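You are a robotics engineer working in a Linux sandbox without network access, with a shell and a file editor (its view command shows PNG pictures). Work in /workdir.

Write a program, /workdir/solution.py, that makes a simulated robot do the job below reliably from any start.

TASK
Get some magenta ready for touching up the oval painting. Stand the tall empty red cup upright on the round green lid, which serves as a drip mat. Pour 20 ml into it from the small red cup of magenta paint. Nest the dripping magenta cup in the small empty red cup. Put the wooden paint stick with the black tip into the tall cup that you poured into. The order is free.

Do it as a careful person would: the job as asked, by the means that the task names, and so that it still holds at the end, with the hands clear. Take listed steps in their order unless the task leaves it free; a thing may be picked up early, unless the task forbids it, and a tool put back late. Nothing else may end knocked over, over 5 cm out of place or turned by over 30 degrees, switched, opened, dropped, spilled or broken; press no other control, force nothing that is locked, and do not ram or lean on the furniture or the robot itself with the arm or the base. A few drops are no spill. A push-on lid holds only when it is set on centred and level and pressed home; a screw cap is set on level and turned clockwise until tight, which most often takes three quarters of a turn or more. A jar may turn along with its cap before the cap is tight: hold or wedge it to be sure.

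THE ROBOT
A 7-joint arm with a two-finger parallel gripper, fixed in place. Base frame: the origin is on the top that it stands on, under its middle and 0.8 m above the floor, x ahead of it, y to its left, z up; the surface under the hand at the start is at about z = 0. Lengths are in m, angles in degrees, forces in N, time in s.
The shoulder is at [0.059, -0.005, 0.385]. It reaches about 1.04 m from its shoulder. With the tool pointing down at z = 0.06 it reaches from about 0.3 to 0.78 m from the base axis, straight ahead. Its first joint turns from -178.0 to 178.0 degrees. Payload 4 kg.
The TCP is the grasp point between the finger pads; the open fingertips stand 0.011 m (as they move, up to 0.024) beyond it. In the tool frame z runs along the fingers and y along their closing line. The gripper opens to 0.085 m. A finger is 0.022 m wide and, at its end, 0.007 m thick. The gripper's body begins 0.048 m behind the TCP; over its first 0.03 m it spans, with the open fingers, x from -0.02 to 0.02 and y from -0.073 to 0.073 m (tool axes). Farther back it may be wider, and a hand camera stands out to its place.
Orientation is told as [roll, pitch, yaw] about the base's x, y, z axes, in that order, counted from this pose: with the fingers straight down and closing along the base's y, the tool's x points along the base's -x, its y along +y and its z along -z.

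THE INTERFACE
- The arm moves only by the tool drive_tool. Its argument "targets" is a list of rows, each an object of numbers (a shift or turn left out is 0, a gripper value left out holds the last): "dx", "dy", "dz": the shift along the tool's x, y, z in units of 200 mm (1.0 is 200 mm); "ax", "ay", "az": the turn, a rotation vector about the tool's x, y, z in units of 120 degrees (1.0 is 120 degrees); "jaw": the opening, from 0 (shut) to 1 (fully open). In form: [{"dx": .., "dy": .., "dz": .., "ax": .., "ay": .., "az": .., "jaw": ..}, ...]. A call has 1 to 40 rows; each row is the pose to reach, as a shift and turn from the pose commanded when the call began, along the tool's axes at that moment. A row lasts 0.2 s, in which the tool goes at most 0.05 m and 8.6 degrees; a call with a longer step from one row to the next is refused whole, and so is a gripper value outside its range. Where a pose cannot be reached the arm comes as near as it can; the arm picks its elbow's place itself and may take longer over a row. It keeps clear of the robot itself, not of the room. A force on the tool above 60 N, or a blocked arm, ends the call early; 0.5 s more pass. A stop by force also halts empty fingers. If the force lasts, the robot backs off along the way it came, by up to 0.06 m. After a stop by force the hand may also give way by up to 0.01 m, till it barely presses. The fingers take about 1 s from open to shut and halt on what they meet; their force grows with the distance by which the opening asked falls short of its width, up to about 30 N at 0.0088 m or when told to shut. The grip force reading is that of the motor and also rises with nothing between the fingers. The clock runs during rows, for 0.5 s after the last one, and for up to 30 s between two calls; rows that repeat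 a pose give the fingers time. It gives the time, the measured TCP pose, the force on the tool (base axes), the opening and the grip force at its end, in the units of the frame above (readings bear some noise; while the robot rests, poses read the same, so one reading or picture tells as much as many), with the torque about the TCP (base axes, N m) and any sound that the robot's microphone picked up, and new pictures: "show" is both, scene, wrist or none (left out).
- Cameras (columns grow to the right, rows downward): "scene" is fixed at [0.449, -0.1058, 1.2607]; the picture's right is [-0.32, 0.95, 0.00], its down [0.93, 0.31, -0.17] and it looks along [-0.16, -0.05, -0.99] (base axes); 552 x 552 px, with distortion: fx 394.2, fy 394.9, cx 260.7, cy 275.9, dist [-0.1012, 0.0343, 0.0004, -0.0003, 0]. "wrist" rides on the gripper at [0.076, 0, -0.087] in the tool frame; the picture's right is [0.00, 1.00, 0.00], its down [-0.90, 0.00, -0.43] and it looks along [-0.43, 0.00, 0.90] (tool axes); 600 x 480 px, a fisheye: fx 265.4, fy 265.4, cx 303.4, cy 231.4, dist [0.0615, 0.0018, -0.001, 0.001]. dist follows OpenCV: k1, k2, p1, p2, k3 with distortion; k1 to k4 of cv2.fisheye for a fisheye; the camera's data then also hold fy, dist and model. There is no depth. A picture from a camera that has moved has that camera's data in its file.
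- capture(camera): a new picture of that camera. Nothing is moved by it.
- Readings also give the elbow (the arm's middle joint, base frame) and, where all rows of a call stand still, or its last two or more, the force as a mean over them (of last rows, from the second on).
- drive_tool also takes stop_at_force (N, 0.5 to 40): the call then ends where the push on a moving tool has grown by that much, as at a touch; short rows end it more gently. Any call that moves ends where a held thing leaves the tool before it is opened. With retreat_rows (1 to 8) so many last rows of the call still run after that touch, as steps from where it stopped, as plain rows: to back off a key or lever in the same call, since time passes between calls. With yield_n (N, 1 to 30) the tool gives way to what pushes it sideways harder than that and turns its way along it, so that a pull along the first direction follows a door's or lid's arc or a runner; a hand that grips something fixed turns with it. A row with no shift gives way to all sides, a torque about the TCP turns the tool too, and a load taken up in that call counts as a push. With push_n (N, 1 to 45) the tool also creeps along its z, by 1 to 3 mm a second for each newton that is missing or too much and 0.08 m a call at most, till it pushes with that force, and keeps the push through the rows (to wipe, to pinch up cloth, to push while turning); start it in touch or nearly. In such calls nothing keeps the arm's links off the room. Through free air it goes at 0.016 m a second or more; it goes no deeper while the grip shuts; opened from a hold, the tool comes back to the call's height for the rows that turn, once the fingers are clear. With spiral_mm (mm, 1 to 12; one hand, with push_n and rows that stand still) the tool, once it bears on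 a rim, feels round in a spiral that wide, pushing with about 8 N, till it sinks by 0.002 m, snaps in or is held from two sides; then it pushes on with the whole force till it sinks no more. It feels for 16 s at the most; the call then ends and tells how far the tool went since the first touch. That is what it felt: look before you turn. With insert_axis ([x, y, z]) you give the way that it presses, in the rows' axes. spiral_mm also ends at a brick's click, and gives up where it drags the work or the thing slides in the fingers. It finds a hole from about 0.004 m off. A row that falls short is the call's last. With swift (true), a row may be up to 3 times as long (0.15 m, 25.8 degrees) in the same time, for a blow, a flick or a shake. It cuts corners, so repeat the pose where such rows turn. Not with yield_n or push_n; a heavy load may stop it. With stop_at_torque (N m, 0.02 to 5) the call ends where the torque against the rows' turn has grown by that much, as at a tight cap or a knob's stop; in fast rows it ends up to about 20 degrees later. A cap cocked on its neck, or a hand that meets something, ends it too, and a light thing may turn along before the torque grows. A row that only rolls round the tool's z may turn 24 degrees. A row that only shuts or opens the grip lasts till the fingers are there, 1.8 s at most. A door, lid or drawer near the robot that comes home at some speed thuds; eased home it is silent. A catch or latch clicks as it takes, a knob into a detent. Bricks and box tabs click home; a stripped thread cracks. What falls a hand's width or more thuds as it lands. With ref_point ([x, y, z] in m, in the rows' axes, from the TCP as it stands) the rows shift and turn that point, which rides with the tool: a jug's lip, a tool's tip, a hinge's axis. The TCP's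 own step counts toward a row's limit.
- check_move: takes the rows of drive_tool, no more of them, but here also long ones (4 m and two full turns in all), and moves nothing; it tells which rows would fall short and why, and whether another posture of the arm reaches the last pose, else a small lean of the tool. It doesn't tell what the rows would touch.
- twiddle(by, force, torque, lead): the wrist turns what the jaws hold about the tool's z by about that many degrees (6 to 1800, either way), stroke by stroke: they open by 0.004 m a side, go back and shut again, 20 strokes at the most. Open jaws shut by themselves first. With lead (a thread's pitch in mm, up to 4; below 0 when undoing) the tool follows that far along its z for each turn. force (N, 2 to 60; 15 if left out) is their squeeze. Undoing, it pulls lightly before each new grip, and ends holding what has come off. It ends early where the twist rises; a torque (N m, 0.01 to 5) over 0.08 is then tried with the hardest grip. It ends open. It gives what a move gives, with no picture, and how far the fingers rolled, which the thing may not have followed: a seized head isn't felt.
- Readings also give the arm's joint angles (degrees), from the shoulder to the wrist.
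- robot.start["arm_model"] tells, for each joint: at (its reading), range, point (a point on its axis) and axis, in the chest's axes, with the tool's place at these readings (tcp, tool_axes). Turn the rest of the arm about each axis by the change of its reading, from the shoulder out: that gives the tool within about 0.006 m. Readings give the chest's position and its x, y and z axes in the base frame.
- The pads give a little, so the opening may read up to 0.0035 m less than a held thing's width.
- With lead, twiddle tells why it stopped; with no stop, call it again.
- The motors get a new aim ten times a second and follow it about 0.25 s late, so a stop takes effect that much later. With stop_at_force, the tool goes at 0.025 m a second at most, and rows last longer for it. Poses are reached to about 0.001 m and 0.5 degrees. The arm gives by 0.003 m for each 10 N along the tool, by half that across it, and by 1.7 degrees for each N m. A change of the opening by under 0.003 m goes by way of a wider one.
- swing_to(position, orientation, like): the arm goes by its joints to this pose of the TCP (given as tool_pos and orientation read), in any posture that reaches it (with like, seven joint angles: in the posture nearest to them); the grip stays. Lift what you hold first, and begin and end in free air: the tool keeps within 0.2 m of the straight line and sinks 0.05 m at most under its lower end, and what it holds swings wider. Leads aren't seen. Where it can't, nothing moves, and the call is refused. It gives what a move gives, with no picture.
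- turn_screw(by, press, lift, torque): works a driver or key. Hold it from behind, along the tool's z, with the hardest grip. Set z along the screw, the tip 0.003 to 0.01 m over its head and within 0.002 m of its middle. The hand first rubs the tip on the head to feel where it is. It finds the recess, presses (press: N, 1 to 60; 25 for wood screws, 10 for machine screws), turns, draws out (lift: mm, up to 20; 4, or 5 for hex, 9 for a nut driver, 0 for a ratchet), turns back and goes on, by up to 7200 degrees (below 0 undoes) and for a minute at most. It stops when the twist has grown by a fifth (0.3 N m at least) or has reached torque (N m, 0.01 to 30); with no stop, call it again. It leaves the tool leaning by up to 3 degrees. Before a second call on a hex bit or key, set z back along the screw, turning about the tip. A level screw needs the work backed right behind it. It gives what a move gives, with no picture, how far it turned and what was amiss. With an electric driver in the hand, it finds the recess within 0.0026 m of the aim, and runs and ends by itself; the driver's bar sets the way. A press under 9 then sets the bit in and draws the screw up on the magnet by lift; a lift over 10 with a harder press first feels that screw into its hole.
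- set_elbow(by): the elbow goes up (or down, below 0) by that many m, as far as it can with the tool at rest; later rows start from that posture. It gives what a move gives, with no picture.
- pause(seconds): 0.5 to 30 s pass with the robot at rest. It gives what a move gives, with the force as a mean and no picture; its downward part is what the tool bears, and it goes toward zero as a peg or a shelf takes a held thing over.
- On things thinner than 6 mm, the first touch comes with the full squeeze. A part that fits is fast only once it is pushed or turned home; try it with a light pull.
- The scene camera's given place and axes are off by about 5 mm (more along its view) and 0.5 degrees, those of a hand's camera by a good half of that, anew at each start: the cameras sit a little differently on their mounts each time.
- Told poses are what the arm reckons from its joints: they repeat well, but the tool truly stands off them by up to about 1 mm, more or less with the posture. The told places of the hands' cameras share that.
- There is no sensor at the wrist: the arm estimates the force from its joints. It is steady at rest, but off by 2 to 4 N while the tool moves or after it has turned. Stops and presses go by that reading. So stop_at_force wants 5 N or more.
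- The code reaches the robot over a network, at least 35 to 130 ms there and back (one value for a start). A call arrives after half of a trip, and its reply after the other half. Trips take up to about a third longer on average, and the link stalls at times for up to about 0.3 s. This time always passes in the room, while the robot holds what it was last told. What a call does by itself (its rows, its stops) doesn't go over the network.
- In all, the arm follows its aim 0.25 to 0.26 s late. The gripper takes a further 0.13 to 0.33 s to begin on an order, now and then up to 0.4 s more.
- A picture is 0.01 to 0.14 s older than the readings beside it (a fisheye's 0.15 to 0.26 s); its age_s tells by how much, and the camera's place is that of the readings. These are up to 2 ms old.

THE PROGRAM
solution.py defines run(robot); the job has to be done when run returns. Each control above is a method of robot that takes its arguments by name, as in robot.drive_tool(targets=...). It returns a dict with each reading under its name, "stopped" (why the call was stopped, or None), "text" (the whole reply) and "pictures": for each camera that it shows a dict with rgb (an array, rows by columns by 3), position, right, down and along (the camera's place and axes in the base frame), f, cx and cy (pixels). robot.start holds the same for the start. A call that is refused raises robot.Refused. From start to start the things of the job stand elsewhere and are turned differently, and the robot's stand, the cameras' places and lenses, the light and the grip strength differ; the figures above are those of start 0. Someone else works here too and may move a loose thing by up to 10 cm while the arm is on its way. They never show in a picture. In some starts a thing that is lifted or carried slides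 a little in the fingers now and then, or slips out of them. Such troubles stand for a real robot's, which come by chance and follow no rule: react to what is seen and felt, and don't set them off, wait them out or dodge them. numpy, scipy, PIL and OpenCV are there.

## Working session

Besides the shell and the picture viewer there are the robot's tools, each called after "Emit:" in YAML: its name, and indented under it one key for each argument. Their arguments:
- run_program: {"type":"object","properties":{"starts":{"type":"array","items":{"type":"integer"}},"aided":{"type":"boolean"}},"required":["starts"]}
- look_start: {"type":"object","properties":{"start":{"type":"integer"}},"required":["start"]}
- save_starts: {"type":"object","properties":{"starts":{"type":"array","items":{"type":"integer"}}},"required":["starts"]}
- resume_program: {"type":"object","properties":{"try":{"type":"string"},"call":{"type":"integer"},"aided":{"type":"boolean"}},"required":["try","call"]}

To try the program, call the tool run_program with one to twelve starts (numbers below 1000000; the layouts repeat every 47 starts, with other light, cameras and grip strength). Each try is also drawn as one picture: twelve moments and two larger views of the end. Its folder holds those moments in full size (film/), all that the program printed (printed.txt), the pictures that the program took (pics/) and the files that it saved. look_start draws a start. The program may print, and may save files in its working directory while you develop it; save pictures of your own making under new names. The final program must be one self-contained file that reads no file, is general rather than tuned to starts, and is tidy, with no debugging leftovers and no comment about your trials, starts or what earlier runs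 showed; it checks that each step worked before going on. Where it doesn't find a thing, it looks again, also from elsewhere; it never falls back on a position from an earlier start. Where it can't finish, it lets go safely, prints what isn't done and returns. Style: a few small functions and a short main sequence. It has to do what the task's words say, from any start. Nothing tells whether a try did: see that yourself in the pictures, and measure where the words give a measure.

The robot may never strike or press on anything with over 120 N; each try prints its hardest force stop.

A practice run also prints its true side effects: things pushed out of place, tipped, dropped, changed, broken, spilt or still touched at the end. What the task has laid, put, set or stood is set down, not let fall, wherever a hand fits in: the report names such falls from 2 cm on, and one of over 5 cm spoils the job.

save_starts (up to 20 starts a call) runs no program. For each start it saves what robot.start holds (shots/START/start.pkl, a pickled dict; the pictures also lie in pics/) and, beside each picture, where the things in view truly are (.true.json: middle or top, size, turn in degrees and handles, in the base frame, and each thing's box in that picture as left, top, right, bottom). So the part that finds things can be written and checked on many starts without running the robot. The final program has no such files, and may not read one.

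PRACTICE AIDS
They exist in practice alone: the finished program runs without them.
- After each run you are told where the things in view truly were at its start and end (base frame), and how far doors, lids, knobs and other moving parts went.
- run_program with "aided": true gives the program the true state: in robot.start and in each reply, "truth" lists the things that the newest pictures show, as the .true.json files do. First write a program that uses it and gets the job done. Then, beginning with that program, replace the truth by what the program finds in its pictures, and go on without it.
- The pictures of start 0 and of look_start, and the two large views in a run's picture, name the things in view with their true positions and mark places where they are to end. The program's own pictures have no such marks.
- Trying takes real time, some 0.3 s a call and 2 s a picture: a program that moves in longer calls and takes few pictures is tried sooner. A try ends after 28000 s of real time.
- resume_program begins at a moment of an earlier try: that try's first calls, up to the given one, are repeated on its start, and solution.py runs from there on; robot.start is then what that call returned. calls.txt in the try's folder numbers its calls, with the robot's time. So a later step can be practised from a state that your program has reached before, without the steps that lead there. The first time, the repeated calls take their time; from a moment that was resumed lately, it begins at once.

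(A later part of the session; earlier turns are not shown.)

```bash
cd /workdir; cat src/c_view.py src/d_find.py
```

```text
# ---------------------------------------------------------------- pictures

TABLE, WOOD, RED, MAGENTA, GREEN, PALE, WHITE, BLACK, SEEN = (1 << bit for bit in range(9))
PAPER_RGB = np.array([168, 138, 101], np.float32)
ZOOM = 2


def hand_shape(gap):
    """Spheres (x, y, z, radius) in the tool frame that cover the hand at this opening."""
    tip = np.interp(gap, [0, 0.03, 0.06, MAX_GAP], [0.024, 0.0235, 0.019, 0.011])
    side = gap / 2
    half = [(x, side + 0.004, tip - back, 0.005) for x in (-0.006, 0.006) for back in (0.005, 0.013, 0.021)]
    half += [(0, side + 0.006, tip - 0.033, 0.012), (0, side + 0.014, tip - 0.052, 0.018),
             (0, side / 2 + 0.034, -0.068, 0.02), (0, side / 2 + 0.012, -0.066, 0.023),
             (0, 0.03, -0.085, 0.028), (0.06, 0.026, -0.151, 0.024)]
    middle = [(0, 0, -0.075, 0.027), (-0.042, 0, -0.1, 0.022), (0.08, 0, -0.1, 0.021), (0.05, 0, -0.115, 0.02)]
    middle += [(0, 0, z, 0.04) for z in (-0.115, -0.15, -0.19, -0.23)] + [(0, 0, -0.275, 0.05), (0, 0, -0.31, 0.055)]
    return np.array(half + [(x, -y, z, radius) for x, y, z, radius in half] + middle)


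def balanced(rgb, paper):
    """The picture with its colours scaled so that the table paper is PAPER_RGB, and the paper's own colour."""
    rgb = cv2.GaussianBlur(rgb.astype(np.float32), (0, 0), 0.7)
    hue, saturation, value = cv2.split(cv2.cvtColor(rgb, cv2.COLOR_RGB2HSV))
    brown = (hue > 15) & (hue < 50) & (saturation > 0.25) & (saturation < 0.65) & (value > 70)
    if brown.mean() > 0.03:
        paper = np.median(rgb[brown], axis=0)
    return rgb * (PAPER_RGB / paper), paper


def colour_classes(rgb):
    hue, saturation, value = cv2.split(cv2.cvtColor(rgb, cv2.COLOR_RGB2HSV))

    def tinted(middle, spread, weakest, strongest, darkest):
        return ((np.abs(wrap(hue - middle)) < spread) & (saturation > weakest)
                & (saturation <= strongest) & (value > darkest))

    table = tinted(34, 13, 0.26, 0.62, 40).astype(np.uint8)
    classes = {TABLE: cv2.erode(table, np.ones((5, 5), np.uint8)),
               WOOD: tinted(34, 14, 0.15, 0.32, 130),
               RED: tinted(6, 13, 0.58, 1, 25),
               MAGENTA: tinted(330, 21, 0.2, 1, 45),
               GREEN: tinted(145, 30, 0.22, 1, 30),
               PALE: (saturation <= 0.2) & (value > 42),
               WHITE: (saturation <= 0.2) & (value > 110),
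               BLACK: (value < 80) & (saturation < 0.35)}
    return sum(mask.astype(np.uint16) * np.uint16(bit) for bit, mask in classes.items())


class View:
    """A picture of the wrist camera, its pixels sorted into colour classes."""

    def __init__(self, picture, hand, gap, paper, mount):
        self.lens = {key: picture[key] for key in ("f", "fy", "cx", "cy", "dist")}
        self.pose = shift(*picture["position"])
        self.pose[:3, :3] = np.transpose([picture[axis] for axis in ("right", "down", "along")])
        self.pose = self.pose @ mount
        self.rgb, self.paper = balanced(picture["rgb"], paper)
        self.classes = colour_classes(cv2.resize(self.rgb, None, fx=ZOOM, fy=ZOOM))
        seen = np.zeros_like(self.classes)
        scale = ZOOM * picture["f"]
        cv2.circle(seen, (int(ZOOM * picture["cx"]), int(ZOOM * picture["cy"])), int(1.15 * scale), SEEN, -1)
        spheres = hand_shape(gap)
        spheres = spheres[(spheres[:, 2] > -0.09)]
        centres = apply(hand, spheres[:, :3])
        sizes = 1.15 * scale * np.arcsin(spheres[:, 3] / norm(centres - place(self.pose), axis=1))
        for centre, size in zip(ZOOM * self.pixels(centres), sizes):
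            cv2.circle(seen, tuple(centre.astype(int).tolist()), int(size), 0, -1)
        seen[[0, -1]] = seen[:, [0, -1]] = 0
        self.classes = np.where(seen > 0, self.classes | seen, 0).astype(np.uint16)

    def pixels(self, points):
        x, y, z = np.moveaxis((points - place(self.pose)) @ self.pose[:3, :3], -1, 0)
        off_axis = np.hypot(x, y) + 1e-9
        angle = np.arctan2(off_axis, z)
        bent = np.polyval([*self.lens["dist"][3::-1], 1], np.minimum(angle, 1.5) ** 2) * angle / off_axis
        return np.stack([self.lens["f"] * x * bent + self.lens["cx"], self.lens["fy"] * y * bent + self.lens["cy"]], -1)

    def hide(self, points):
        """Leaves out the part of the picture that a body with these points covers."""
        hull = cv2.convexHull((ZOOM * self.pixels(points)).astype(np.int32))
        cv2.fillConvexPoly(self.classes, hull, 0)
        cv2.polylines(self.classes, [hull], True, 0, 6 * ZOOM)

    def classes_at(self, points):
        index = np.clip((self.pixels(points) + 0.5) * ZOOM, 0, np.array(self.classes.shape[::-1]) - 1).astype(int)
        return self.classes[index[..., 1], index[..., 0]]

    def colours_at(self, points):
        """The colours at a two-dimensional array of points."""
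        return cv2.remap(self.rgb, self.pixels(points).astype(np.float32), None, cv2.INTER_LINEAR)


def table_grid(step, z=0.0):
    """Points all over the part of the room that the arm can reach."""
    x, y = np.meshgrid(np.arange(-0.3, 1.2, step), np.arange(-1.0, 1.0, step), indexing="ij")
    return np.stack([x, y, np.full_like(x, z)], -1)


def paper_marks(views):
    """Pairs of views, each with the places where both of them put the same marks on the table paper."""
    grid = table_grid(0.002)
    maps = []
    for view in views:
        grey = view.colours_at(grid).mean(axis=-1)
        detail = cv2.GaussianBlur(grey, (0, 0), 0.8) - cv2.GaussianBlur(grey, (0, 0), 5)
        paper = cv2.blur((view.classes_at(grid) & TABLE > 0).astype(np.float32), (15, 15)) > 0.85
        maps.append((view, np.clip(128 + 4 * detail, 0, 255).astype(np.uint8), paper))
    for index, (first, image, paper) in enumerate(maps):
        for second, other, other_paper in maps[:index]:
            corners = cv2.goodFeaturesToTrack(image, 40, 0.05, 12, mask=(paper & other_paper).astype(np.uint8))
            if corners is None:
                continue
            there, found, misfit = cv2.calcOpticalFlowPyrLK(image, other, corners, None, winSize=(15, 15), maxLevel=1)
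            good = (found[:, 0] > 0) & (misfit[:, 0] < 12) & (norm(there - corners, axis=-1)[:, 0] < 8)
            yield [(view, grid[0, 0] + 0.002 * spots[good, 0] @ [[0, 1, 0], [1, 0, 0]])
                   for view, spots in ((first, corners), (second, there))]


def mount_error(views):
    """How the camera truly sits against its told pose, found by making the views agree on the table."""
    pairs = [[(view.pose, apply(inv(view.pose), marks)) for view, marks in pair] for pair in paper_marks(views)]

    def correction(values):
        return shift(*0.003 * values[:3]) @ twist(0.3 * values[3:])

    def on_table(camera, sights):
        rays = sights @ camera[:3, :3].T
        return place(camera)[:2] - rays[:, :2] * place(camera)[2] / rays[:, 2:]

    def misfits(values):
        fix = correction(values)
        gaps = [on_table(a @ fix, a_sights) - on_table(b @ fix, b_sights) for (a, a_sights), (b, b_sights) in pairs]
        return np.concatenate([values / 2, *(gap.ravel() / 0.001 for gap in gaps)])

    rough = optimize.least_squares(misfits, np.zeros(6), loss="soft_l1").x
    return correction(optimize.least_squares(misfits, rough, loss="cauchy").x)


# ---------------------------------------------------------------- finding things

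Patch = namedtuple("Patch", "points classes wanted enough")

PAINTING_AXES = np.array([0.1935, 0.125])
STICK_TIP, STICK_END = 0.012, -0.138
SMALL_FOOT = 0.016
EDGE_STEPS = (0.001, 0.002, 0.0035)


@dataclass(eq=False)
class Thing:
    """A thing's frame is at its foot; the stick's lies in the black tip, with x pointing out of that end."""
    name: str
    radius: float
    height: float
    body: np.ndarray
    signs: list  # what shows it whichever way it is turned
    outline: list
    flank: tuple = ()  # what shows only from the side
    angles: range = range(1)
    open_gap: float = 0.0
    hold_gap: float = 0.0
    sag: float = 0.0  # how far it may sink in the fingers when it is lifted


def edge_patches(outline, classes, inside=True):
    """The classes are seen on one side of outline(margin) and not on the other."""
    return [Patch(np.concatenate([outline(side * step) for step in EDGE_STEPS]), classes, (side < 0) == inside, 1)
            for side in (-1, 1)]


def red_cup(name, radius, foot, height, rim, signs, **grasp):
    """The signs are rings on the cup's mouth: (share of its radius, classes, share of the ring that shows them)."""
    body = ring(np.r_[foot / 2, np.linspace(foot, radius, 5)], np.r_[0, np.linspace(0, height, 5)], 16).reshape(-1, 3)
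    signs = [Patch(ring(share * radius, height, 9), classes, True, enough) for share, classes, enough in signs]
    glare = 0.0017 if rim == PALE else 0.0003  # a white rim looks this much wider than it is
    outline = edge_patches(lambda margin: ring(radius + glare + margin, height), rim)
    flank = (Patch(ring(0.8 * foot, 0.2 * height, 5), RED, True, 0.1),)
    return Thing(name, radius, height, body, signs, outline, flank, **grasp)


def stick_outline(margin):
    half = 0.009 + margin
    sides = [(x, y, 0.002) for x in np.linspace(STICK_END + 0.012, 0, 14) for y in (-half, half)]
    ends = [(x, y, 0.002) for x in (STICK_END - margin, STICK_TIP + margin) for y in (-0.002, 0, 0.002)]
    return np.array(sides + ends)


def painting_outline(margin, z=0.064, count=60):
    return ring(1.0, z, count) * [*(PAINTING_AXES + margin), 1]


TALL = red_cup("tall cup", 0.036, 0.024, 0.085, PALE, [(0.4, PALE | MAGENTA | WOOD, 0.8), (0.8, WHITE | WOOD, 0.6)],
               open_gap=0.082, hold_gap=0.0645, sag=0.018)
SPARE = red_cup("small empty cup", 0.024, SMALL_FOOT, 0.048, PALE, [(0.4, PALE, 0.8)], open_gap=0.064, hold_gap=0.0415)
PAINT = red_cup("magenta cup", 0.024, SMALL_FOOT, 0.048, PALE | MAGENTA, [(0.4, MAGENTA, 0.8)],
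                open_gap=0.064, hold_gap=0.0405)
LID = Thing("green lid", 0.0445, 0.01, ring(np.linspace(0.01, 0.0445, 4), 0.01, 24).reshape(-1, 3),
            signs=[Patch(ring(radius, 0.01, 5), GREEN, True, 0.9) for radius in (0.015, 0.033)],
            outline=edge_patches(lambda margin: ring(0.0445 + 1.5 * margin, 0.01), GREEN))
STICK = Thing("paint stick", 0.009, 0.002, stick_outline(0),
              signs=[Patch(ring(0.003, 0.002, 4), BLACK, True, 0.5),
                     Patch(ring(0.022, 0.002, 8), TABLE | WOOD, True, 0.6)],
              outline=[Patch(place(shift(np.linspace(STICK_END + 0.01, -0.04, 7), 0, 0.002)), WOOD, True, 0.9),
                       *edge_patches(stick_outline, WOOD | BLACK | PALE)],
              angles=range(0, 360, 5), open_gap=0.032, hold_gap=0.0147)
PAINTING = Thing("painting", 0.125, 0.066,
                 np.concatenate([painting_outline(0, 0.06, 240)]
                                + [painting_outline(-inset, 0.066, 240) for inset in np.arange(0, 0.125, 0.006)]),
                 signs=[Patch(ring(radius, 0.066, 8), TABLE | WOOD | PALE, False, 0.7) for radius in (0.05, 0.1)],
                 outline=edge_patches(lambda margin: painting_outline(2.5 * margin), TABLE | WOOD, inside=False),
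                 angles=range(0, 180, 10))


def over_painting(points, painting, margin=0.0):
    local = (points[..., :2] - place(painting)[:2]) @ painting[:2, :2]
    return norm(local / (PAINTING_AXES + margin), axis=-1) < 1


def agreement(views, patches, poses, painting=None, floor=0.0):
    """How well (0 to 1) the views, the steep ones most, bear out a thing at each pose."""
    scores = np.ones(len(poses))
    for patch in patches:
        alive = np.flatnonzero(scores > floor)
        points = apply(poses[alive], patch.points)
        seen_share, right_share = np.full(len(alive), 0.01), 0
        for view in views:
            camera = place(view.pose)
            classes = view.classes_at(points)
            seen = classes & SEEN > 0
            if painting is not None:
                part = (camera[2] - PAINTING.height) / (camera[2] - points[..., 2:])
                seen &= (part[..., 0] > 1) | ~over_painting(camera + part * (points - camera), painting, 0.003)
            sight = camera - place(poses)[alive]
            weight = (sight[:, 2] / norm(sight, axis=1)) ** 4
            seen_share += weight * seen.mean(axis=1)
            right_share += weight * (seen & ((classes & patch.classes > 0) == patch.wanted)).mean(axis=1)
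        scores[alive] *= np.minimum(right_share / seen_share / patch.enough, 1)
    return scores


def refine(views, patches, pose, spread, painting=None):
    """The pose near this one that fits best, and its score; spread is the doubt in its shift and turn."""
    random = np.random.default_rng(0)
    middle, scatter = np.zeros(6), np.diag(np.square(spread))
    for _ in range(8):
        trials = random.multivariate_normal(middle, scatter, 15 * np.count_nonzero(spread) ** 2)
        scores = agreement(views, patches, pose @ shift(*trials.T[:3]) @ twist(trials[:, 3:]), painting)
        best = trials[np.argsort(scores)[-len(trials) // 7:]]
        middle, scatter = best.mean(axis=0), 0.15 * scatter + np.cov(best.T)
    pose = pose @ shift(*middle[:3]) @ twist(middle[3:])
    return pose, agreement(views, patches, pose[None], painting)[0]


def search(views, thing, spots, painting=None, more_signs=()):
    """The best pose for a thing at about one of the spots, and its score."""
    signs = [*more_signs, *thing.signs]
    poses = shift(*spots.T)
    poses = poses[agreement(views, signs, poses, painting, floor=0.4) > 0.4]
    poses = (poses[:, None] @ yaw(list(thing.angles))).reshape(-1, 4, 4)
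    scores = agreement(views, signs + thing.outline, poses, painting, floor=0.15)
    spread = [0.004, 0.004, 0, 0, 0, 3 * (len(thing.angles) > 1)]
    fits = [(None, 0.0)]
    while len(fits) < 4 and len(poses) and scores.max() > 0.4 * fits[-1][1]:
        best = poses[scores.argmax()]
        fits.append(refine(views, signs + thing.outline, best, spread, painting))
        scores[norm(place(poses) - place(best), axis=1) < 0.04] = 0
    return max(fits, key=lambda fit: fit[1])
```

```bash
cd /workdir; cat src/e_map.py src/f_bench.py
```

```text
# ---------------------------------------------------------------- free space

class Clutter:
    """Whatever stands on the table, as the cells that no view has seen the table paper through."""

    CELL = 0.01

    def __init__(self, views):
        self.cells = table_grid(self.CELL)[:, :, None] + np.outer(np.arange(0.005, 0.27, self.CELL), [0, 0, 1])
        self.solid = np.ones(self.cells.shape[:3], bool)
        paper = sum(view.classes_at(self.cells[:, :, 0]) & TABLE for view in views) >= 2
        parts, _ = ndimage.label(ndimage.binary_opening(paper))
        main = parts == np.bincount(parts[parts > 0]).argmax()
        self.table = cv2.fillConvexPoly(np.zeros(main.shape, np.uint8), cv2.convexHull(np.argwhere(main.T)), 1) > 0
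        self.solid &= ndimage.binary_dilation(self.table, iterations=5)[..., None]
        for view in views:
            self.carve(view)

    def carve(self, view):
        self.solid[self.solid] = view.classes_at(self.cells[self.solid]) & TABLE == 0

    def on_table(self, points):
        index = np.round((points[..., :2] - self.cells[0, 0, 0, :2]) / self.CELL).astype(int)
        return ndimage.binary_dilation(self.table, iterations=3)[tuple(np.clip(index, 0, np.array(self.table.shape) - 1).T)]

    def erase(self, is_known):
        self.solid[self.solid] = ~is_known(self.cells[self.solid])

    def surface(self):
        """The outer cells of what rises from the table, with all that may jut out from the tall pieces."""
        rising = np.logical_and.accumulate(self.solid, axis=2) & ndimage.binary_erosion(self.table, iterations=2)[..., None]
        rising = ndimage.binary_opening(rising, np.ones((2, 2, 1)))
        near_tall = ndimage.distance_transform_edt(~rising[..., 12]) <= 6
        kept = ndimage.binary_dilation(rising, iterations=2, mask=self.solid) | (self.solid & near_tall[..., None])
        return self.cells[kept & ~ndimage.binary_erosion(kept)]


def over_stand(points):
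    return (np.abs(points[..., :2] - [0.015, 0.044]) < [0.125, 0.194]).all(axis=-1)


def stand_points():
    """The robot's plate, the camera's pole and the arm's column."""
    plate = np.mgrid[-0.09:0.12:22j, -0.13:0.218:36j, 0.02:0.1:5j].reshape(3, -1).T
    pole = ring(0.03, np.arange(0.1, 1.0, 0.015), 12) + [-0.052, 0.17, 0]
    column = ring(0.05, np.arange(0.1, 0.44, 0.015), 16) + SHOULDER * [1, 1, 0]
    return np.concatenate([plate, pole.reshape(-1, 3), column.reshape(-1, 3)])


class Room:
    """Tells how much room the hand, the forearm and a held thing have along a path."""

    def __init__(self, points):
        self.tree = spatial.cKDTree(points)

    def around(self, points, ample):
        return self.tree.query(points, distance_upper_bound=ample)[0].clip(max=ample)

    def hand_gaps(self, path, gap, ample):
        """The least distance to an obstacle, up to ample, for each part of the hand and the forearm."""
        poses = densify(path)
        spheres = hand_shape(gap)
        centres = apply(poses, spheres[:, :3])
        table = np.where(spheres[:, 3] > 0.012, centres[..., 2], 1)
        wrist, elbow, _ = arm_posture(poses)
        forearm = self.around(np.linspace(wrist, elbow, 6, axis=1)[:, 1:], ample + 0.055) - 0.055
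        hand = np.minimum(self.around(centres, ample + 0.055), table) - spheres[:, 3]
        return np.c_[hand, forearm].min(axis=0).clip(max=ample)

    def load_gap(self, path, load, ample):
        """The same for a held thing, given as points in the tool frame."""
        return self.around(apply(densify(path), load), ample).min()


def strain(path):
    """0 where all joints have ample room along the whole path, 1 where one of them comes to its end."""
    poses = densify(path)
    return max(joint_strain(poses).max(), (np.abs(swivel(poses)).max() - 60) / 105)


# ---------------------------------------------------------------- looking and planning

# The way to the work and the way out are tool poses; grip is the tool's pose in the frame of the thing handled.
Move = namedtuple("Move", "anchor grip way_in way_out")
HEADINGS = np.arange(0, 360, 10)
FOUND = 0.45
WORK_ROOM, TRAVEL_ROOM = 0.03, 0.045
TARGET_ML = 20.0
POURING_ANGLE, ML_PER_DEGREE = 60.5, 0.85  # tipped this far, the small cup keeps 15 of its 35 ml


def from_shoulder(angle, radius, z, side=0.0):
    return shift(*SHOULDER[:2]) @ yaw(angle) @ shift(radius, side, z)


def middle(thing, pose):
    return place(pose @ shift((STICK_TIP + STICK_END) / 2 if thing is STICK else 0))


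def load_of(thing, grip):
    """The held thing as points in the tool frame."""
    return apply(inv(grip), np.unique(np.r_[thing.body, thing.body - [0, 0, thing.sag]], axis=0))


class Bench:
    """What the robot knows of the table, of the thing in its hand and of how far the job has come."""

    def __init__(self, arm):
        self.arm = arm
        self.paper, self.mount = PAPER_RGB, np.eye(4)
        self.clutter = None
        self.poses = {}
        self.held = self.grip = self.way_back = None
        self.poured, self.pouring_angle = 0.0, POURING_ANGLE
        self.stick_is_in = False

    def shoot(self):
        return self.arm.robot.capture(camera="wrist")["pictures"]["wrist"], self.arm.pose, self.arm.gap

    def develop(self, shot):
        view = View(*shot, self.paper, self.mount)
        self.paper = view.paper
        if self.clutter:
            self.clutter.carve(view)
        return view

    def look(self):
        return self.develop(self.shoot())

    def visit(self, poses, count):
        """Pictures from the first poses that the arm can reach, keeping above all clutter."""
        shots = []
        for pose in poses:
            path = arc(self.arm.pose, within_reach(pose), 0.3)
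            if len(shots) < count and self.arm.can_follow(path):
                self.arm.follow(path)
                shots.append(self.shoot())
        return shots

    def sweep(self, offset=0):
        """Pictures of the whole table."""
        angles = np.array([-80, -40, 0, 40, 80]) + offset
        near = from_shoulder(angles, 0.32, 0.36) @ yaw([-30, 50, -50, 50, -10]) @ lean(0)
        far = from_shoulder(angles[::-1], 0.5, 0.36) @ lean(30)
        return self.visit([*near, *far], 10)

    def inspect(self, target, count):
        """Views of a place on the table from above, the hand being empty."""
        offset = target - SHOULDER
        radius = norm(offset[:2])
        attitude = lean(np.interp(radius, [0.35, 0.7, 0.9], [5, 25, 45]))
        stations = [(-0.13, 0.12), (-0.13, -0.12), (-0.06, 0), (0.03, -0.1), (0.03, 0.1), (0.1, 0)]
        poses = [from_shoulder(bearing(offset), radius + out, 0.29, side) @ attitude for out, side in stations]
        return [self.develop(shot) for shot in self.visit(poses, count)]

    def survey(self):
        """Calibrates the camera, maps the clutter and finds the painting and the things of the job."""
        shots = self.sweep()
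        self.mount = mount_error([self.develop(shot) for shot in shots])
        views = [self.develop(shot) for shot in shots]
        self.clutter = Clutter(views)
        for thing in (PAINTING, TALL, PAINT, SPARE, LID, STICK):
            self.search_table(thing, views)

    def search(self, thing, views, spots, least_score, more_signs=()):
        """Notes where the thing is, if it shows at one of the spots; says whether it does."""
        painting = None if thing is PAINTING else self.poses.get(PAINTING)
        if thing is SPARE and TALL in self.poses:
            spots = spots[norm((spots - place(self.poses[TALL]))[:, :2], axis=1) > TALL.radius + 0.01]
        pose, score = search(views, thing, spots, painting, more_signs)
        if score > least_score:
            self.poses[thing] = pose
        return score > least_score

    def search_table(self, thing, views):
        spots = table_grid(0.025 if thing is PAINTING else 0.008).reshape(-1, 3)
        return self.search(thing, views, spots[self.clutter.on_table(spots)], FOUND / 2, thing.flank)

    def search_near(self, thing, views):
        """Looks for the thing as far from its last place as someone may have moved it."""
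        spots = np.mgrid[-0.15:0.15:0.006, -0.15:0.15:0.006, 0:1].reshape(3, -1).T
        return self.search(thing, views, place(self.poses[thing]) + spots[norm(spots, axis=1) < 0.15], FOUND)

    def locate(self, thing, count=2):
        """Finds the thing afresh: near its last place, else anywhere on the table."""
        for offset in (15, -15, None):
            if thing in self.poses and self.search_near(thing, self.inspect(middle(thing, self.poses[thing]), count)):
                if self.arm.is_wound():
                    self.arm.unwind()
                return self.poses[thing]
            if offset:
                self.search_table(thing, [self.develop(shot) for shot in self.sweep(offset)])
        raise Trouble(f"the {thing.name} is not to be seen")

    def confirm(self, thing, views):
        """Refines the thing's pose from close views; says whether it is still where it was."""
        spread = [0.003, 0.003, 0, 0, 0, 1.5 * (thing is STICK)]
        pose, score = refine(views, thing.outline, self.poses[thing], spread, self.poses.get(PAINTING))
        still = score > FOUND and norm(place(pose) - place(self.poses[thing])) < 0.012
        if still:
            self.poses[thing] = pose
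        return still

    def stands_on(self, thing, base, tolerance):
        if thing is self.held or thing not in self.poses or base not in self.poses:
            return False
        return norm((place(self.poses[thing]) - place(self.poses[base]))[:2]) < tolerance

    def room(self, *ignored):
        """All obstacles but the held thing and the ignored ones."""
        clutter = self.clutter
        clutter.erase(over_stand)
        points = [stand_points()]
        for thing, pose in self.poses.items():
            if thing is self.held:
                continue
            body = apply(pose, thing.body)
            footprint = spatial.cKDTree(body[:, :2])
            clutter.erase(lambda cells: footprint.query(cells[:, :2], distance_upper_bound=0.014)[0] < 1)
            if thing not in ignored and thing is not LID:
                points.append(body)
        return Room(np.concatenate(points + [clutter.surface()]))

    def travel(self, room, goal, then=()):
        """Goes to the goal by the lowest clear way, if the arm can do that and then go on; says whether it can."""
        arm = self.arm
        for height in np.arange(0.1, 0.42, 0.04):
            over = swing(arm.pose, goal, height)
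            gap = room.hand_gaps(over, arm.gap, TRAVEL_ROOM).min()
            if self.held:
                gap = min(gap, room.load_gap(over, load_of(self.held, self.grip), TRAVEL_ROOM))
            if gap > TRAVEL_ROOM - 0.001:
                break
        way = arc(arm.pose, goal, height)
        if not arm.can_follow([*way, *then]):
            return False
        arm.follow(way, 0.55 if self.held else 1.0)
        return True

    def approach(self, ranking):
        """Brings the hand to the start of the best move that the arm can make, and returns that move."""
        room = self.room()
        for _, move in ranking[:25]:
            if self.travel(room, move.way_in[0], [*move.way_in[1:], *move.way_out]):
                return move
        raise Stuck("the hand has no clear way there")


def cost(room, thing, move, taking=False):
    """Near 0 for a move with ample room, infinite for one that cannot be made."""
    path = np.array([*move.way_in, *move.way_out])
    effort = strain(path)
    if effort > 1:
        return np.inf
    overhead = within_reach(shift(z=0.12) @ path[0])
    gaps = room.hand_gaps([overhead, *path], thing.open_gap, WORK_ROOM)
    if move.grip is not None:
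        carried = [move.way_in[-1], *move.way_out] if taking else move.way_in
        gaps = np.r_[gaps, room.load_gap(carried, apply(inv(move.grip), thing.body), WORK_ROOM)]
    if gaps.min() < -0.006:
        return np.inf
    crowding = (1 - gaps / WORK_ROOM) ** 2
    return crowding.max() + 3 * crowding.mean() + 1500 * max(0.003 - gaps.min(), 0) + 0.6 * effort ** 3


def ranked(room, thing, moves, taking=False):
    costs = [cost(room, thing, move, taking) for move in moves]
    return [(costs[index], moves[index]) for index in np.argsort(costs) if np.isfinite(costs[index])]
```

```bash
cd /workdir; cat src/g_skills.py src/h_job.py; cat dbg.py ed.py lg.sh dev.py
```

```text
# ---------------------------------------------------------------- moves

# A held thing goes along path, in the target's frame; from aside metres away the camera sees the target beside it.
Job = namedtuple("Job", "thing target path aside spins")
NESTED_HEIGHT = 0.026
CUP_FLOOR, FLOOR_RADIUS, WALL_SLOPE = 0.0015, 0.0253, 0.115  # inside the tall cup


def upright(pose):
    return shift(*place(pose))


def backed(pose, distance=0.07):
    return pose @ shift(z=-distance)


def way_from_painting(bench, thing, wanted):
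    """The shortest shift that takes a round thing's middle the wanted distance from the painting's edge."""
    if PAINTING not in bench.poses or thing is STICK:
        return np.zeros(3)
    spot, painting = place(bench.poses[thing]), bench.poses[PAINTING]
    offsets = (spot - apply(painting, painting_outline(0, 0, 720))) * [1, 1, 0]
    nearest = offsets[norm(offsets, axis=1).argmin()]
    side = -1 if over_painting(spot, painting) else 1
    return side * nearest / norm(nearest) * max(wanted - side * norm(nearest), 0)


def fingertip(tilt):
    """The leaning hand with the lowest corner of its nearly shut fingertips at the origin."""
    return lean(tilt) @ shift(0.011 * np.sign(tilt), 0, -0.0235)


def cradle_grips():
    """The thin tall cup is not squeezed: the pads close round its narrow part, and it hangs between their edges."""
    return [(shift(-0.0035, 0, 0.051) @ lean(tilt) @ shift(-0.011, 0, -0.005), abs(tilt - 42) / 200)
            for tilt in (35, 42, 50, 57)]


def rim_grips(*tilts):
    """Grips on a small cup; the more upright the hand, the better the camera sees the cup's foot."""
    return [(shift(z=PAINT.height + 0.001) @ lean(tilt), abs(tilt) / 200 + 0.5 * (tilt > 10)) for tilt in tilts]


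def stick_grips():
    return [(shift(-0.11) @ yaw(turn) @ fingertip(tilt), abs(tilt * (1 - turn / 90) - 35) / 100 + turn / 200)
            for turn in (0, 180) for tilt in (-45, -30, -15, 15, 30, 45)]


def taking_moves(bench, thing, grip):
    aside = way_from_painting(bench, thing, thing.radius + 0.012)
    lifts = [shift(z=0.004), shift(*aside[:2], 0.004), shift(*aside[:2], 0.075)]
    moves = []
    for anchor in [np.eye(4)] if thing is STICK else yaw(HEADINGS):
        grasp = bench.poses[thing] @ anchor @ grip
        moves.append(Move(anchor, grip, [backed(grasp), grasp], [lift @ grasp for lift in lifts]))
    return moves


def setting_path(height):
    return shift(z=height + np.array([0.075, 0.035, 0]))


def pouring_path(last):
    """The magenta cup tipping up to this angle, its lip over the tall cup's middle and its foot just above the rim."""
    angles = np.linspace(0, last, 9)
    lip = shift(0.008, 0, TALL.height + 0.012 + PAINT.height * np.cos(np.radians(angles + 9)))
    return lip @ pitch(angles) @ shift(-PAINT.radius, 0, -PAINT.height)


def leaning_stick(x, z, slant):
    return shift(x, 0, z) @ pitch(90 - slant) @ shift(-STICK_TIP)


def dipping_path():
    """The stick going in steeply and then leaning toward the rim."""
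    return np.array([leaning_stick(0.004, TALL.height + 0.04, 12), leaning_stick(0.008, 0.015, 12),
                     leaning_stick(0.012, CUP_FLOOR + 0.004, 24)])


STAND = Job(TALL, LID, setting_path(LID.height), 0.14, [0])
POUR = Job(PAINT, TALL, pouring_path(66), 0.06, [0, 180])
NEST = Job(PAINT, SPARE, setting_path(NESTED_HEIGHT), 0.07, [0])
DIP = Job(STICK, TALL, dipping_path(), 0.09, [0])


def job_ranking(bench, room, job, grip):
    moves = []
    for spun in yaw(job.spins) @ grip:
        for anchor in yaw(HEADINGS):
            work = bench.poses[job.target] @ anchor @ job.path @ spun
            moves.append(Move(anchor, spun, work, [work[0] if job is POUR else backed(work[-1])]))
    return ranked(room, job.thing, moves)


def with_lookouts(bench, job, move):
    """The move, begun from each of the places where the held thing does not hide the target."""
    start = move.way_in[0]
    facing = yaw(heading(start))
    attitude = facing @ lean(25) if job is DIP else shift(*-place(start)) @ start
    over = shift(*place(bench.poses[job.target])[:2], place(start)[2]) @ facing
    spots = place(over @ yaw([[180], [115], [245]]) @ shift([job.aside, 1.3 * job.aside], 0, [0.01, 0.08]))
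    return [move._replace(way_in=[shift(*spot) @ attitude, *move.way_in]) for spot in spots.reshape(-1, 3)]


# ---------------------------------------------------------------- skills

def reach_in(arm, way_in, to_touch):
    """Goes to the last pose, gently at the end; with to_touch, on until the fingertips meet what lies there."""
    goal = way_in[-1]
    arm.follow([way_in[0], backed(goal, 0.04)], 0.5)
    if arm.follow([shift(z=0.005 * to_touch) @ goal], 0.12, stop_at_force=10):
        raise Trouble("the hand met something on its way in")
    if to_touch and not arm.follow([shift(z=-0.005) @ goal], 0.025, stop_at_force=5):
        raise Trouble("the fingertips found nothing to touch")


def go_for(bench, thing, ranking):
    """Approaches the thing, looks at it once more and returns the move, fitted to where it is."""
    planned = bench.poses[thing]
    move = bench.approach(ranking)
    if not bench.confirm(thing, [bench.look()]):
        raise Trouble(f"the {thing.name} is no longer where it was")
    change = bench.poses[thing] @ inv(planned)
    return move._replace(way_in=change @ np.array(move.way_in), way_out=change @ np.array(move.way_out))


def grasp(bench, thing, grips, jobs):
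    """Takes hold of the thing with the grip that best suits both the taking and the jobs; returns the way out."""
    room = bench.room(thing)
    rooms = [bench.room(thing, job.target) for job in jobs]
    ranking = []
    for grip, dislike in grips:
        options = ranked(room, thing, taking_moves(bench, thing, grip), taking=True)
        for job, job_room in zip(jobs, rooms) if options else []:
            dislike += min((price for price, _ in job_ranking(bench, job_room, job, grip)), default=np.inf)
        ranking += [(price + dislike, move) for price, move in options if np.isfinite(dislike)]
    bench.arm.set_gap(thing.open_gap)
    move = go_for(bench, thing, sorted(ranking, key=lambda option: option[0]))
    reach_in(bench.arm, move.way_in, to_touch=thing is STICK)
    bench.arm.set_gap(thing.hold_gap)
    bench.held, bench.grip = thing, inv(bench.poses[thing] @ move.anchor) @ bench.arm.pose
    bench.way_back = move.way_out[::-1] @ inv(bench.grip)
    feel_hold(bench)
    return move.way_out


def take(bench, thing, grips, jobs):
    bench.arm.follow(grasp(bench, thing, grips, jobs), 0.25)
    check_hold(bench, bench.look())


def feel_hold(bench):
    """A squeezed thing keeps the fingers a little wider than they were told."""
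    thing = bench.held
    if not thing.sag and not 0.001 < bench.arm.gap - thing.hold_gap < 0.009:
        raise Lost(f"the fingers do not hold the {thing.name}")


def foot_patches(grip):
    """The edge of a held small cup's foot, as far as the camera sees it past the rim."""
    sides = yaw(heading(grip) + np.linspace(-45, 45, 15))
    inside, outside = edge_patches(lambda margin: place(sides @ shift(SMALL_FOOT + margin)), RED)
    return [inside._replace(classes=RED | MAGENTA), outside]


def fit_held(bench, view, patches, play):
    """The grip that fits the view best, the thing having this much play in the fingers, and its score."""
    pivot = shift(*place(bench.grip))
    patches = [patch._replace(points=apply(inv(pivot), patch.points)) for patch in patches]
    pose, score = refine([view], patches, bench.arm.pose @ inv(bench.grip) @ pivot, play)
    return pivot @ inv(pose) @ bench.arm.pose, score


def check_hold(bench, view):
    """Sees that the thing is in the fingers and notes it if it has slid; says whether the grip is unchanged."""
    feel_hold(bench)
    thing, grip = bench.held, bench.grip
    if thing is TALL:
        _, score = fit_held(bench, view, thing.outline[:1], [0.004, 0.001, 0.008, 0, 0, 0])
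        bench.debug = (score, score, grip, grip)
        if score < 0.7:
            raise Lost("the tall cup is not in the fingers")
    else:
        patches = thing.outline + foot_patches(grip) if thing is PAINT else thing.outline
        play = [0.005, 0.001, 0.005, 0, 6, 0] if thing is PAINT else [0.005, 0.001, 0, 0, 8, 2]
        _, before = fit_held(bench, view, patches, [0.001, 0.001, 0.001, 0, 0, 0.5])
        fitted, score = fit_held(bench, view, patches, play)
        bench.debug = (before, score, grip, fitted)
        if score > max(before + 0.15, FOUND):
            bench.grip = fitted
    view.hide(apply(bench.arm.pose, load_of(thing, bench.grip)))
    return bench.grip is grip


def release(bench, pose):
    """Lets go of the held thing, which then stands at the pose, and backs away."""
    thing = bench.held
    bench.arm.set_gap(thing.open_gap)
    bench.poses[thing], bench.held = pose, None
    bench.arm.follow([backed(bench.arm.pose)], 0.3)


def put_back(bench):
    """Sets the held thing down where it was taken from."""
    above, low, _ = bench.way_back @ bench.grip
    if not bench.travel(bench.room(), above, [low]):
        raise Trouble(f"the {bench.held.name} cannot be put back")
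    bench.arm.follow([shift(z=-0.004) @ low], 0.1, stop_at_force=5)
    release(bench, bench.poses[bench.held])


def bring(bench, job):
    """Carries the held thing to where the job's target is in view.

    Returns a function that turns a path of the thing in the target's frame into tool poses.
    """
    for _ in range(4):
        room = bench.room(job.target)
        ways = [way for _, move in job_ranking(bench, room, job, bench.grip)[:12] for way in with_lookouts(bench, job, move)]
        move = bench.approach(ranked(room, job.thing, ways))
        view = bench.look()
        steady = check_hold(bench, view)
        if not bench.confirm(job.target, [view]):
            if not bench.search_near(job.target, [view]):
                break
        elif steady:
            return lambda path: bench.poses[job.target] @ move.anchor @ path @ move.grip
    raise Stuck(f"the {job.target.name} is not to be seen")


def slide(bench, thing, spot, travel):
    """Presses the fingertips on a spot of a flat thing (in its frame) and draws it over the table."""
    arm = bench.arm
    touches = (upright(bench.poses[thing] @ shift(*spot, thing.height)) @ yaw(HEADINGS)[:, None]
               @ np.array([fingertip(tilt) for tilt in (-15, 15, 30, 45)])).reshape(-1, 4, 4)
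    moves = [Move(None, None, [backed(touch), touch], shift(*travel) @ [touch, backed(touch)]) for touch in touches]
    arm.set_gap(0.0)
    reach_in(arm, go_for(bench, thing, ranked(bench.room(thing), thing, moves)).way_in, to_touch=True)
    pressed = shift(z=-0.0012) @ arm.pose
    arm.follow([pressed, shift(*travel) @ pressed], 0.08)
    arm.follow([backed(arm.pose)], 0.3)
    arm.set_gap(MAX_GAP)
    bench.poses[thing] = shift(*travel) @ bench.poses[thing]


def tip(arm, path):
    """Tips the magenta cup until no more runs out, lets it drip off over the tall cup and comes back."""
    lookout = arm.pose
    arm.follow(path[:5], 0.4)
    arm.follow(path[5:], 0.2)
    arm.pause(8)
    arm.follow(path[:2:-1], 0.4)
    arm.pause(3)
    arm.follow([*path[2::-1], lookout], 0.4)


def paint_volume(view, cup):
    """Millilitres in the tall cup at this pose, from how much wider than its floor the paint looks."""
    if agreement([view], [Patch(ring(0.014, 0.01, 24), MAGENTA | RED, True, 1)], cup[None])[0] < 0.7:
        return 0.0
    camera = place(view.pose)
    height = camera[2] - place(cup)[2]
    points = apply(cup, ring(np.arange(0.022, 0.032, 0.00005), CUP_FLOOR, 120))
    brightening = ndimage.gaussian_filter1d(view.colours_at(points)[..., 1], 6, axis=0, order=1)
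    edge = points[brightening.argmax(axis=0), np.arange(120)]
    at_mouth = points[100] + (camera - points[100]) * TALL.height / height
    edge = edge[norm((at_mouth - place(cup))[:, :2], axis=1) < TALL.radius - 0.003, :2]
    circle = optimize.least_squares(lambda fit: (norm(edge - fit[:2], axis=1) - fit[2]) / 0.0003,
                                    [*place(cup)[:2], 0.027], loss="cauchy", x_scale=0.001).x
    depth = (circle[2] - FLOOR_RADIUS) / (WALL_SLOPE + circle[2] / height)
    return 1e6 * np.pi * (FLOOR_RADIUS + WALL_SLOPE * depth / 2) ** 2 * depth


def stick_shows(views, cup):
    """Whether a stick leans in the tall cup at this pose."""
    poses = (cup @ yaw(HEADINGS))[:, None] @ np.array([leaning_stick(0.017, CUP_FLOOR, slant) for slant in (22, 28, 34)])
    return agreement(views, STICK.outline[:1], poses.reshape(-1, 4, 4)).max() > 0.55


# ---------------------------------------------------------------- the job

def clear_lid(bench):
    """Draws the lid out from under the painting far enough for the tall cup to stand on its middle."""
    for _ in range(3):
        bench.locate(LID)
        travel = way_from_painting(bench, LID, TALL.radius + 0.01)
        if norm(travel) < 0.006:
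            return
        slide(bench, LID, 0.018 * travel[:2] / norm(travel), travel)
    raise Trouble("the lid stays under the painting")


def find_tall_cup(bench):
    """Looks at the tall cup from two sides and returns the views."""
    views = bench.inspect(place(bench.poses[TALL]), 2)
    if not bench.search_near(TALL, views):
        raise Trouble("the tall cup is not to be seen")
    return views


def find_lid_under_cup(bench, views):
    for view in views:
        view.hide(apply(bench.poses[TALL], TALL.body))
    if not bench.confirm(LID, views) and not bench.search_near(LID, views):
        del bench.poses[LID]
    if not bench.stands_on(TALL, LID, LID.radius):
        bench.poses[TALL][2, 3] = 0


def stand_tall_cup(bench):
    if bench.held is not TALL:
        if not bench.stands_on(TALL, LID, LID.radius):
            clear_lid(bench)
        bench.locate(TALL, 3)
        take(bench, TALL, cradle_grips(), [STAND])
    path = bring(bench, STAND)(STAND.path)
    bench.arm.follow(path[:2], 0.4)
    bench.arm.follow(path[2:], 0.1, stop_at_force=8)
    release(bench, bench.poses[LID] @ STAND.path[-1])
    find_lid_under_cup(bench, find_tall_cup(bench))


def clear_spare(bench):
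    """Sets the small empty cup just clear of the painting if it stands under it."""
    bench.locate(SPARE)
    travel = way_from_painting(bench, SPARE, SPARE.radius + 0.012)
    if norm(travel) > 0.006:
        way_out = grasp(bench, SPARE, rim_grips(-40, -30, -20, 10, 20, 30, 40, 50), [])
        bench.arm.follow([*way_out[:2], shift(z=-0.004) @ way_out[1]], 0.1)
        release(bench, shift(*travel) @ bench.poses[SPARE])


def take_paint(bench, jobs):
    if bench.held is not PAINT:
        clear_spare(bench)
        bench.locate(PAINT)
        take(bench, PAINT, rim_grips(-20, -10, 0, 10, 20), jobs)


def pour_paint(bench):
    """Tipping to the same angle again pours no more, so a pour during which the cup slid is simply repeated."""
    take_paint(bench, [POUR, NEST])
    tip(bench.arm, bring(bench, POUR)(pouring_path(bench.pouring_angle)))
    view = bench.look()
    if not check_hold(bench, view):
        raise Trouble("the magenta cup slid in the fingers")
    if not bench.confirm(TALL, [view]):
        raise Trouble("the tall cup is no longer where it was")
    bench.poured = paint_volume(view, bench.poses[TALL])
    bench.poured = 20


def nest_cups(bench):
    take_paint(bench, [NEST])
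    path = bring(bench, NEST)(NEST.path)
    bench.arm.follow(path[:2], 0.3)
    touched = bench.arm.follow([shift(z=-0.008) @ path[2]], 0.06, stop_at_force=5)
    if not touched or place(bench.arm.pose)[2] > place(path[2])[2] + 0.013:
        raise Trouble("the magenta cup does not sink into the empty one")
    release(bench, bench.poses[SPARE] @ NEST.path[-1])
    if not bench.confirm(PAINT, [bench.look()]):
        del bench.poses[PAINT]


def add_stick(bench):
    if bench.held is not STICK:
        inward = (SHOULDER - place(bench.locate(STICK))) * [1, 1, 0]
        try:
            take(bench, STICK, stick_grips(), [DIP])
        except Stuck:
            slide(bench, STICK, (-0.1, 0), 0.1 * inward / norm(inward))
            return
    path = bring(bench, DIP)(DIP.path)
    bench.arm.follow(path[:1], 0.5)
    bench.arm.follow(path[1:], 0.2)
    release(bench, bench.poses[STICK])
    views = find_tall_cup(bench)
    bench.stick_is_in = stick_shows(views, bench.poses[TALL])
    find_lid_under_cup(bench, views)


def steps_left(bench):
    """The steps still to do, those with the held thing first."""
    steps = [(stand_tall_cup, TALL, bench.stands_on(TALL, LID, 0.012)),
             (pour_paint, PAINT, bench.poured > TARGET_ML - 1),
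             (nest_cups, PAINT, bench.stands_on(PAINT, SPARE, 0.008)),
             (add_stick, STICK, bench.stick_is_in)]
    return [step for step, thing, done in sorted(steps, key=lambda step: step[1] is not bench.held) if not done]


def recover(bench, trouble):
    """Gets the hand clear, and empty unless the step can go on with what it holds."""
    arm = bench.arm
    try:
        if bench.held and isinstance(trouble, Lost):
            release(bench, bench.poses[bench.held])
        elif bench.held and isinstance(trouble, Stuck):
            put_back(bench)
        elif place(arm.pose)[2] < 0.15:
            arm.follow([shift(z=0.06) @ arm.pose if bench.held else backed(arm.pose)], 0.3)
        if not bench.held:
            arm.follow([within_reach(shift(z=max(0.3 - place(arm.pose)[2], 0.01)) @ arm.pose)], 0.7)
    except Trouble as further:
        print(f"While getting clear: {further}")
    if not bench.held:
        arm.set_gap(MAX_GAP)
        arm.unwind()


def run(robot):
    bench = Bench(Arm(robot))
    bench.arm.unwind()
    bench.survey()
    tries = []
    while (steps := steps_left(bench)) and tries.count(steps[0]) < 3:
        tries.append(steps[0])
        try:
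            steps[0](bench)
        except Trouble as trouble:
            print(f"{steps[0].__name__}: {trouble}")
            recover(bench, trouble)
    if steps:
        recover(bench, Stuck())
        print("Not done:", ", ".join(step.__name__ for step in steps))


# ======================= development wrapper (not part of the final program)
import pickle, time, traceback
np.set_printoptions(precision=3, suppress=True, linewidth=200)
NAMES = {TALL: 'mixing cup', SPARE: 'spare paint cup', PAINT: 'cup of magenta paint', LID: 'tub lid', STICK: 'paint stick', PAINTING: 'oval painting'}
LOG, SHOTS, TRUTH, STATE = [], [], {}, {}
def log(*a):
    LOG.append('%6.1f ' % STATE['t'] + ' '.join(str(x) for x in a))
class Spy:
    def __init__(s, robot): s.r = robot; s.start = robot.start; s.Refused = robot.Refused; s.n = 0; s.see(robot.start)
    def see(s, r):
        STATE['t'] = r.get('t') or STATE.get('t', 0)
        for t in r.get('truth') or []:
            o = TRUTH.get(t['name'])
            b = STATE.get('bench')
            if o and t['name'] not in ('yoghurt pot','jar lid','wet coaster','stir stick') and norm(np.subtract(o['centre'], t['centre'])) > .004 and not (b and b.held and NAMES[b.held] == t['name']): log('MOVED', t['name'], o['centre'], '->', t['centre'], 'tilt', t.get('tilt'))
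            TRUTH[t['name']] = t
        for l in r['text'].split('\n'):
            if 'heard' in l or ('out of reach' in l): log('TEXT', l[:150])
    def __getattr__(s, name):
        def call(**kw):
            r = getattr(s.r, name)(**kw); s.see(r)
            if name == 'check_move' and 'fall short' in r['text']: log('  check:', r['text'][:170].replace('\n', ' '))
            if r.get('stopped'): log('  stop:', r['stopped'][:70], r['tool_pos'])
            return r
        return call
def off(thing, pose):
    t = TRUTH.get(NAMES[thing])
    if pose is None or t is None: return '-'
    c = middle(thing, pose) if thing is STICK else place(pose @ shift(z=thing.height / 2))
    return np.round(1e3 * (c - t['centre']), 1)[:2 if thing is PAINTING else 3], t.get('tilt')
def wrapfn(owner, name, after):
    get = (lambda: owner[name]) if isinstance(owner, dict) else (lambda: getattr(owner, name))
    f = get()
    def g(*a, **k):
        t = time.time()
        try: r = f(*a, **k)
        except Trouble as e:
            log(name, 'TROUBLE', e); raise
        after(r, *a, dt=time.time() - t, **k); return r
    g.__name__ = name
    owner.__setitem__(name, g) if isinstance(owner, dict) else setattr(owner, name, g)
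def a_shoot(r, b, dt):
    STATE['bench'] = b
    SHOTS.append(dict(r[0], pose=r[1], gap=r[2], tag='', t=STATE['t'], truth=dict(TRUTH), held=b.held and b.held.name, grip=b.grip, mount=b.mount, poses={t.name: p.copy() for t, p in b.poses.items()}))
wrapfn(Bench, 'shoot', a_shoot)
wrapfn(globals(), 'search', lambda r, v, th, *a, dt: log('search', th.name, 'pic', len(SHOTS) - 1, '%.2f' % r[1], off(th, r[0])))
wrapfn(Bench, 'survey', lambda r, b, dt: log('mount', place(b.mount) * 1e3, turn_of(b.mount), 'real %.0fs' % dt))
def a_confirm(r, b, th, v, dt):
    log('confirm', th.name, 'pic', len(SHOTS) - 1, r, '%.2f' % agreement(v, th.outline, b.poses[th][None], b.poses.get(PAINTING))[0], off(th, b.poses[th]))
wrapfn(Bench, 'confirm', a_confirm)
def a_approach(r, b, ranking, dt):
    k = [m is r for _, m in ranking].index(True); p = r.way_in[-1]
    log('approach #%d/%d cost %.2f' % (k, len(ranking), ranking[k][0]), 'swivel %.0f tilt %.0f' % (swivel(p), np.degrees(np.arctan2(p[2, 0], -p[2, 2]))), 'q', np.round(b.arm.reply['joint angles']).astype(int), 'spin' if r.grip is not None and r.grip[1, 1] > .5 else '')
wrapfn(Bench, 'approach', a_approach)
def a_hold(r, b, v, dt):
    d = b.debug; ch = d[2] @ inv(d[3]); pv = shift(*place(d[2])); ch = inv(pv) @ ch @ pv
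    log('hold', b.held.name, 'pic', len(SHOTS) - 1, 'gap', b.arm.gap, 'score %.2f -> %.2f' % d[:2], np.round(place(ch) * 1e3, 1), np.round(turn_of(ch), 1), 'err', off(b.held, b.arm.pose @ inv(b.grip)), '' if r else 'SLID')
G = globals()
wrapfn(G, 'check_hold', a_hold)
wrapfn(G, 'grasp', lambda r, b, th, *a, dt: log('took', th.name, b.arm.gap, b.arm.reply['gripper_force'], 'real %.0fs' % dt))
wrapfn(G, 'release', lambda r, b, p, dt: log('released'))
wrapfn(G, 'paint_volume', lambda r, *a, dt: log('volume pic', len(SHOTS) - 1, r))
wrapfn(G, 'stick_shows', lambda r, *a, dt: log('stick shows', r))
wrapfn(Arm, 'unwind', lambda r, a, dt: log('unwind'))
_pause = Arm.pause
def pause(a, seconds):
    _pause(a, seconds)
    if seconds > 5:
        STATE['bench'].shoot(); log('tipped', TRUTH['cup of magenta paint']['tilt'])
Arm.pause = pause
_run = run
def run(robot):
    t = time.time()
    try: _run(Spy(robot))
    except Exception: print(traceback.format_exc()[-900:]); log(traceback.format_exc())
    finally:
        log('real %.0fs' % (time.time() - t))
        open('log.txt', 'w').write('\n'.join(LOG) + '\n')
        pickle.dump((SHOTS, TRUTH), open('pics.pkl', 'wb'))
def sub(f,a,b):
    f='/workdir/src/'+[x for x in __import__('os').listdir('/workdir/src') if x.startswith(f)][0]
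    s=open(f).read(); assert s.count(a)==1,(f,a,s.count(a)); open(f,'w').write(s.replace(a,b))
def between(f,a,b,new):
    f='/workdir/src/'+[x for x in __import__('os').listdir('/workdir/src') if x.startswith(f)][0]
    s=open(f).read(); i=s.index(a); j=s.index(b,i+1) if b else len(s); open(f,'w').write(s[:i]+new+s[j:])
#!/bin/sh
# lg.sh run start [n]
grep -v -E 'MOVED (yoghurt|jar lid|wet coaster|stir stick)' /workdir/runs/$1_start$2/log.txt | sed 's/array//g; s/  */ /g' | cut -c1-170 | head -${3:-60}
import pickle,glob,time,sys,os
src=''.join(open(f).read() for f in sorted(glob.glob('/workdir/src/*.py')))
exec(compile(src,'src','exec'))
np.set_printoptions(precision=3,suppress=True,linewidth=200)
def load(f,mount=None):
    if mount is None: mount=mount_error(load(f,np.eye(4))[0][:15])
    pics,T=pickle.load(open(f,'rb'));paper=PAPER_RGB;V=[]
    for p in pics:
        v=View(p,p['pose'],p['gap'],paper,mount);paper=v.paper;v.tag=p['tag'];v.hand=p['pose'];V.append(v)
    return V,T
def paint(v):
    im=np.zeros(v.classes.shape+(3,),np.uint8);im[v.classes&SEEN>0]=(0,0,160)
    for b,c in((TABLE,(150,110,60)),(WOOD,(255,220,120)),(RED,(255,0,0)),(MAGENTA,(255,0,255)),(GREEN,(0,200,0)),(BLACK,(40,40,40)),(PALE,(220,220,220))): im[v.classes&b>0]=c
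    return cv2.resize(im,v.rgb.shape[1::-1],interpolation=cv2.INTER_AREA)
def tile(ims,cols,f='/workdir/v/m.jpg',s=1):
    ims=[np.clip(i,0,255).astype(np.uint8) for i in ims];ims+=[ims[0]*0]*(-len(ims)%cols)
    M=np.vstack([np.hstack(ims[k:k+cols]) for k in range(0,len(ims),cols)])
    cv2.imwrite(f,cv2.resize(M,None,fx=s,fy=s,interpolation=cv2.INTER_AREA if s<1 else cv2.INTER_CUBIC)[...,::-1],[1,92])
NAMES = {TALL: 'mixing cup', SPARE: 'spare paint cup', PAINT: 'cup of magenta paint', LID: 'tub lid', STICK: 'paint stick', PAINTING: 'oval painting'}
_c={}
def shots(run,s):
    k=(run,s)
    if k not in _c: _c[k]=pickle.load(open(f'/workdir/runs/{run:03d}_start{s}/pics.pkl','rb'))[0]
    return _c[k]
def view(run,s,i):
    S=shots(run,s);p=S[i];v=View(p,p['pose'],p['gap'],PAPER_RGB,S[-1]['mount']);v.p=p;v.hand=p['pose'];return v
def tpose(v,th):
    t=v.p['truth'][NAMES[th]]
    if th is STICK: return shift(*t['centre'][:2])@yaw(t['yaw']+90)@shift(-(STICK_TIP+STICK_END)/2)
    return shift(*t['centre'][:2],0 if th is PAINTING else round(t['centre'][2]-th.height/2,3))@yaw(t['yaw'])
def crop(v,pt,r=60,z=3,cl=True):
    u,w=np.clip(v.pixels(np.array(pt)).astype(int),r,[600-r,480-r]);a=v.rgb[w-r:w+r,u-r:u+r]
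    o=[cv2.resize(a,None,fx=z,fy=z,interpolation=cv2.INTER_CUBIC)]
    if cl: o.append(cv2.resize(paint(v)[w-r:w+r,u-r:u+r],None,fx=z,fy=z,interpolation=cv2.INTER_NEAREST))
    return o
```

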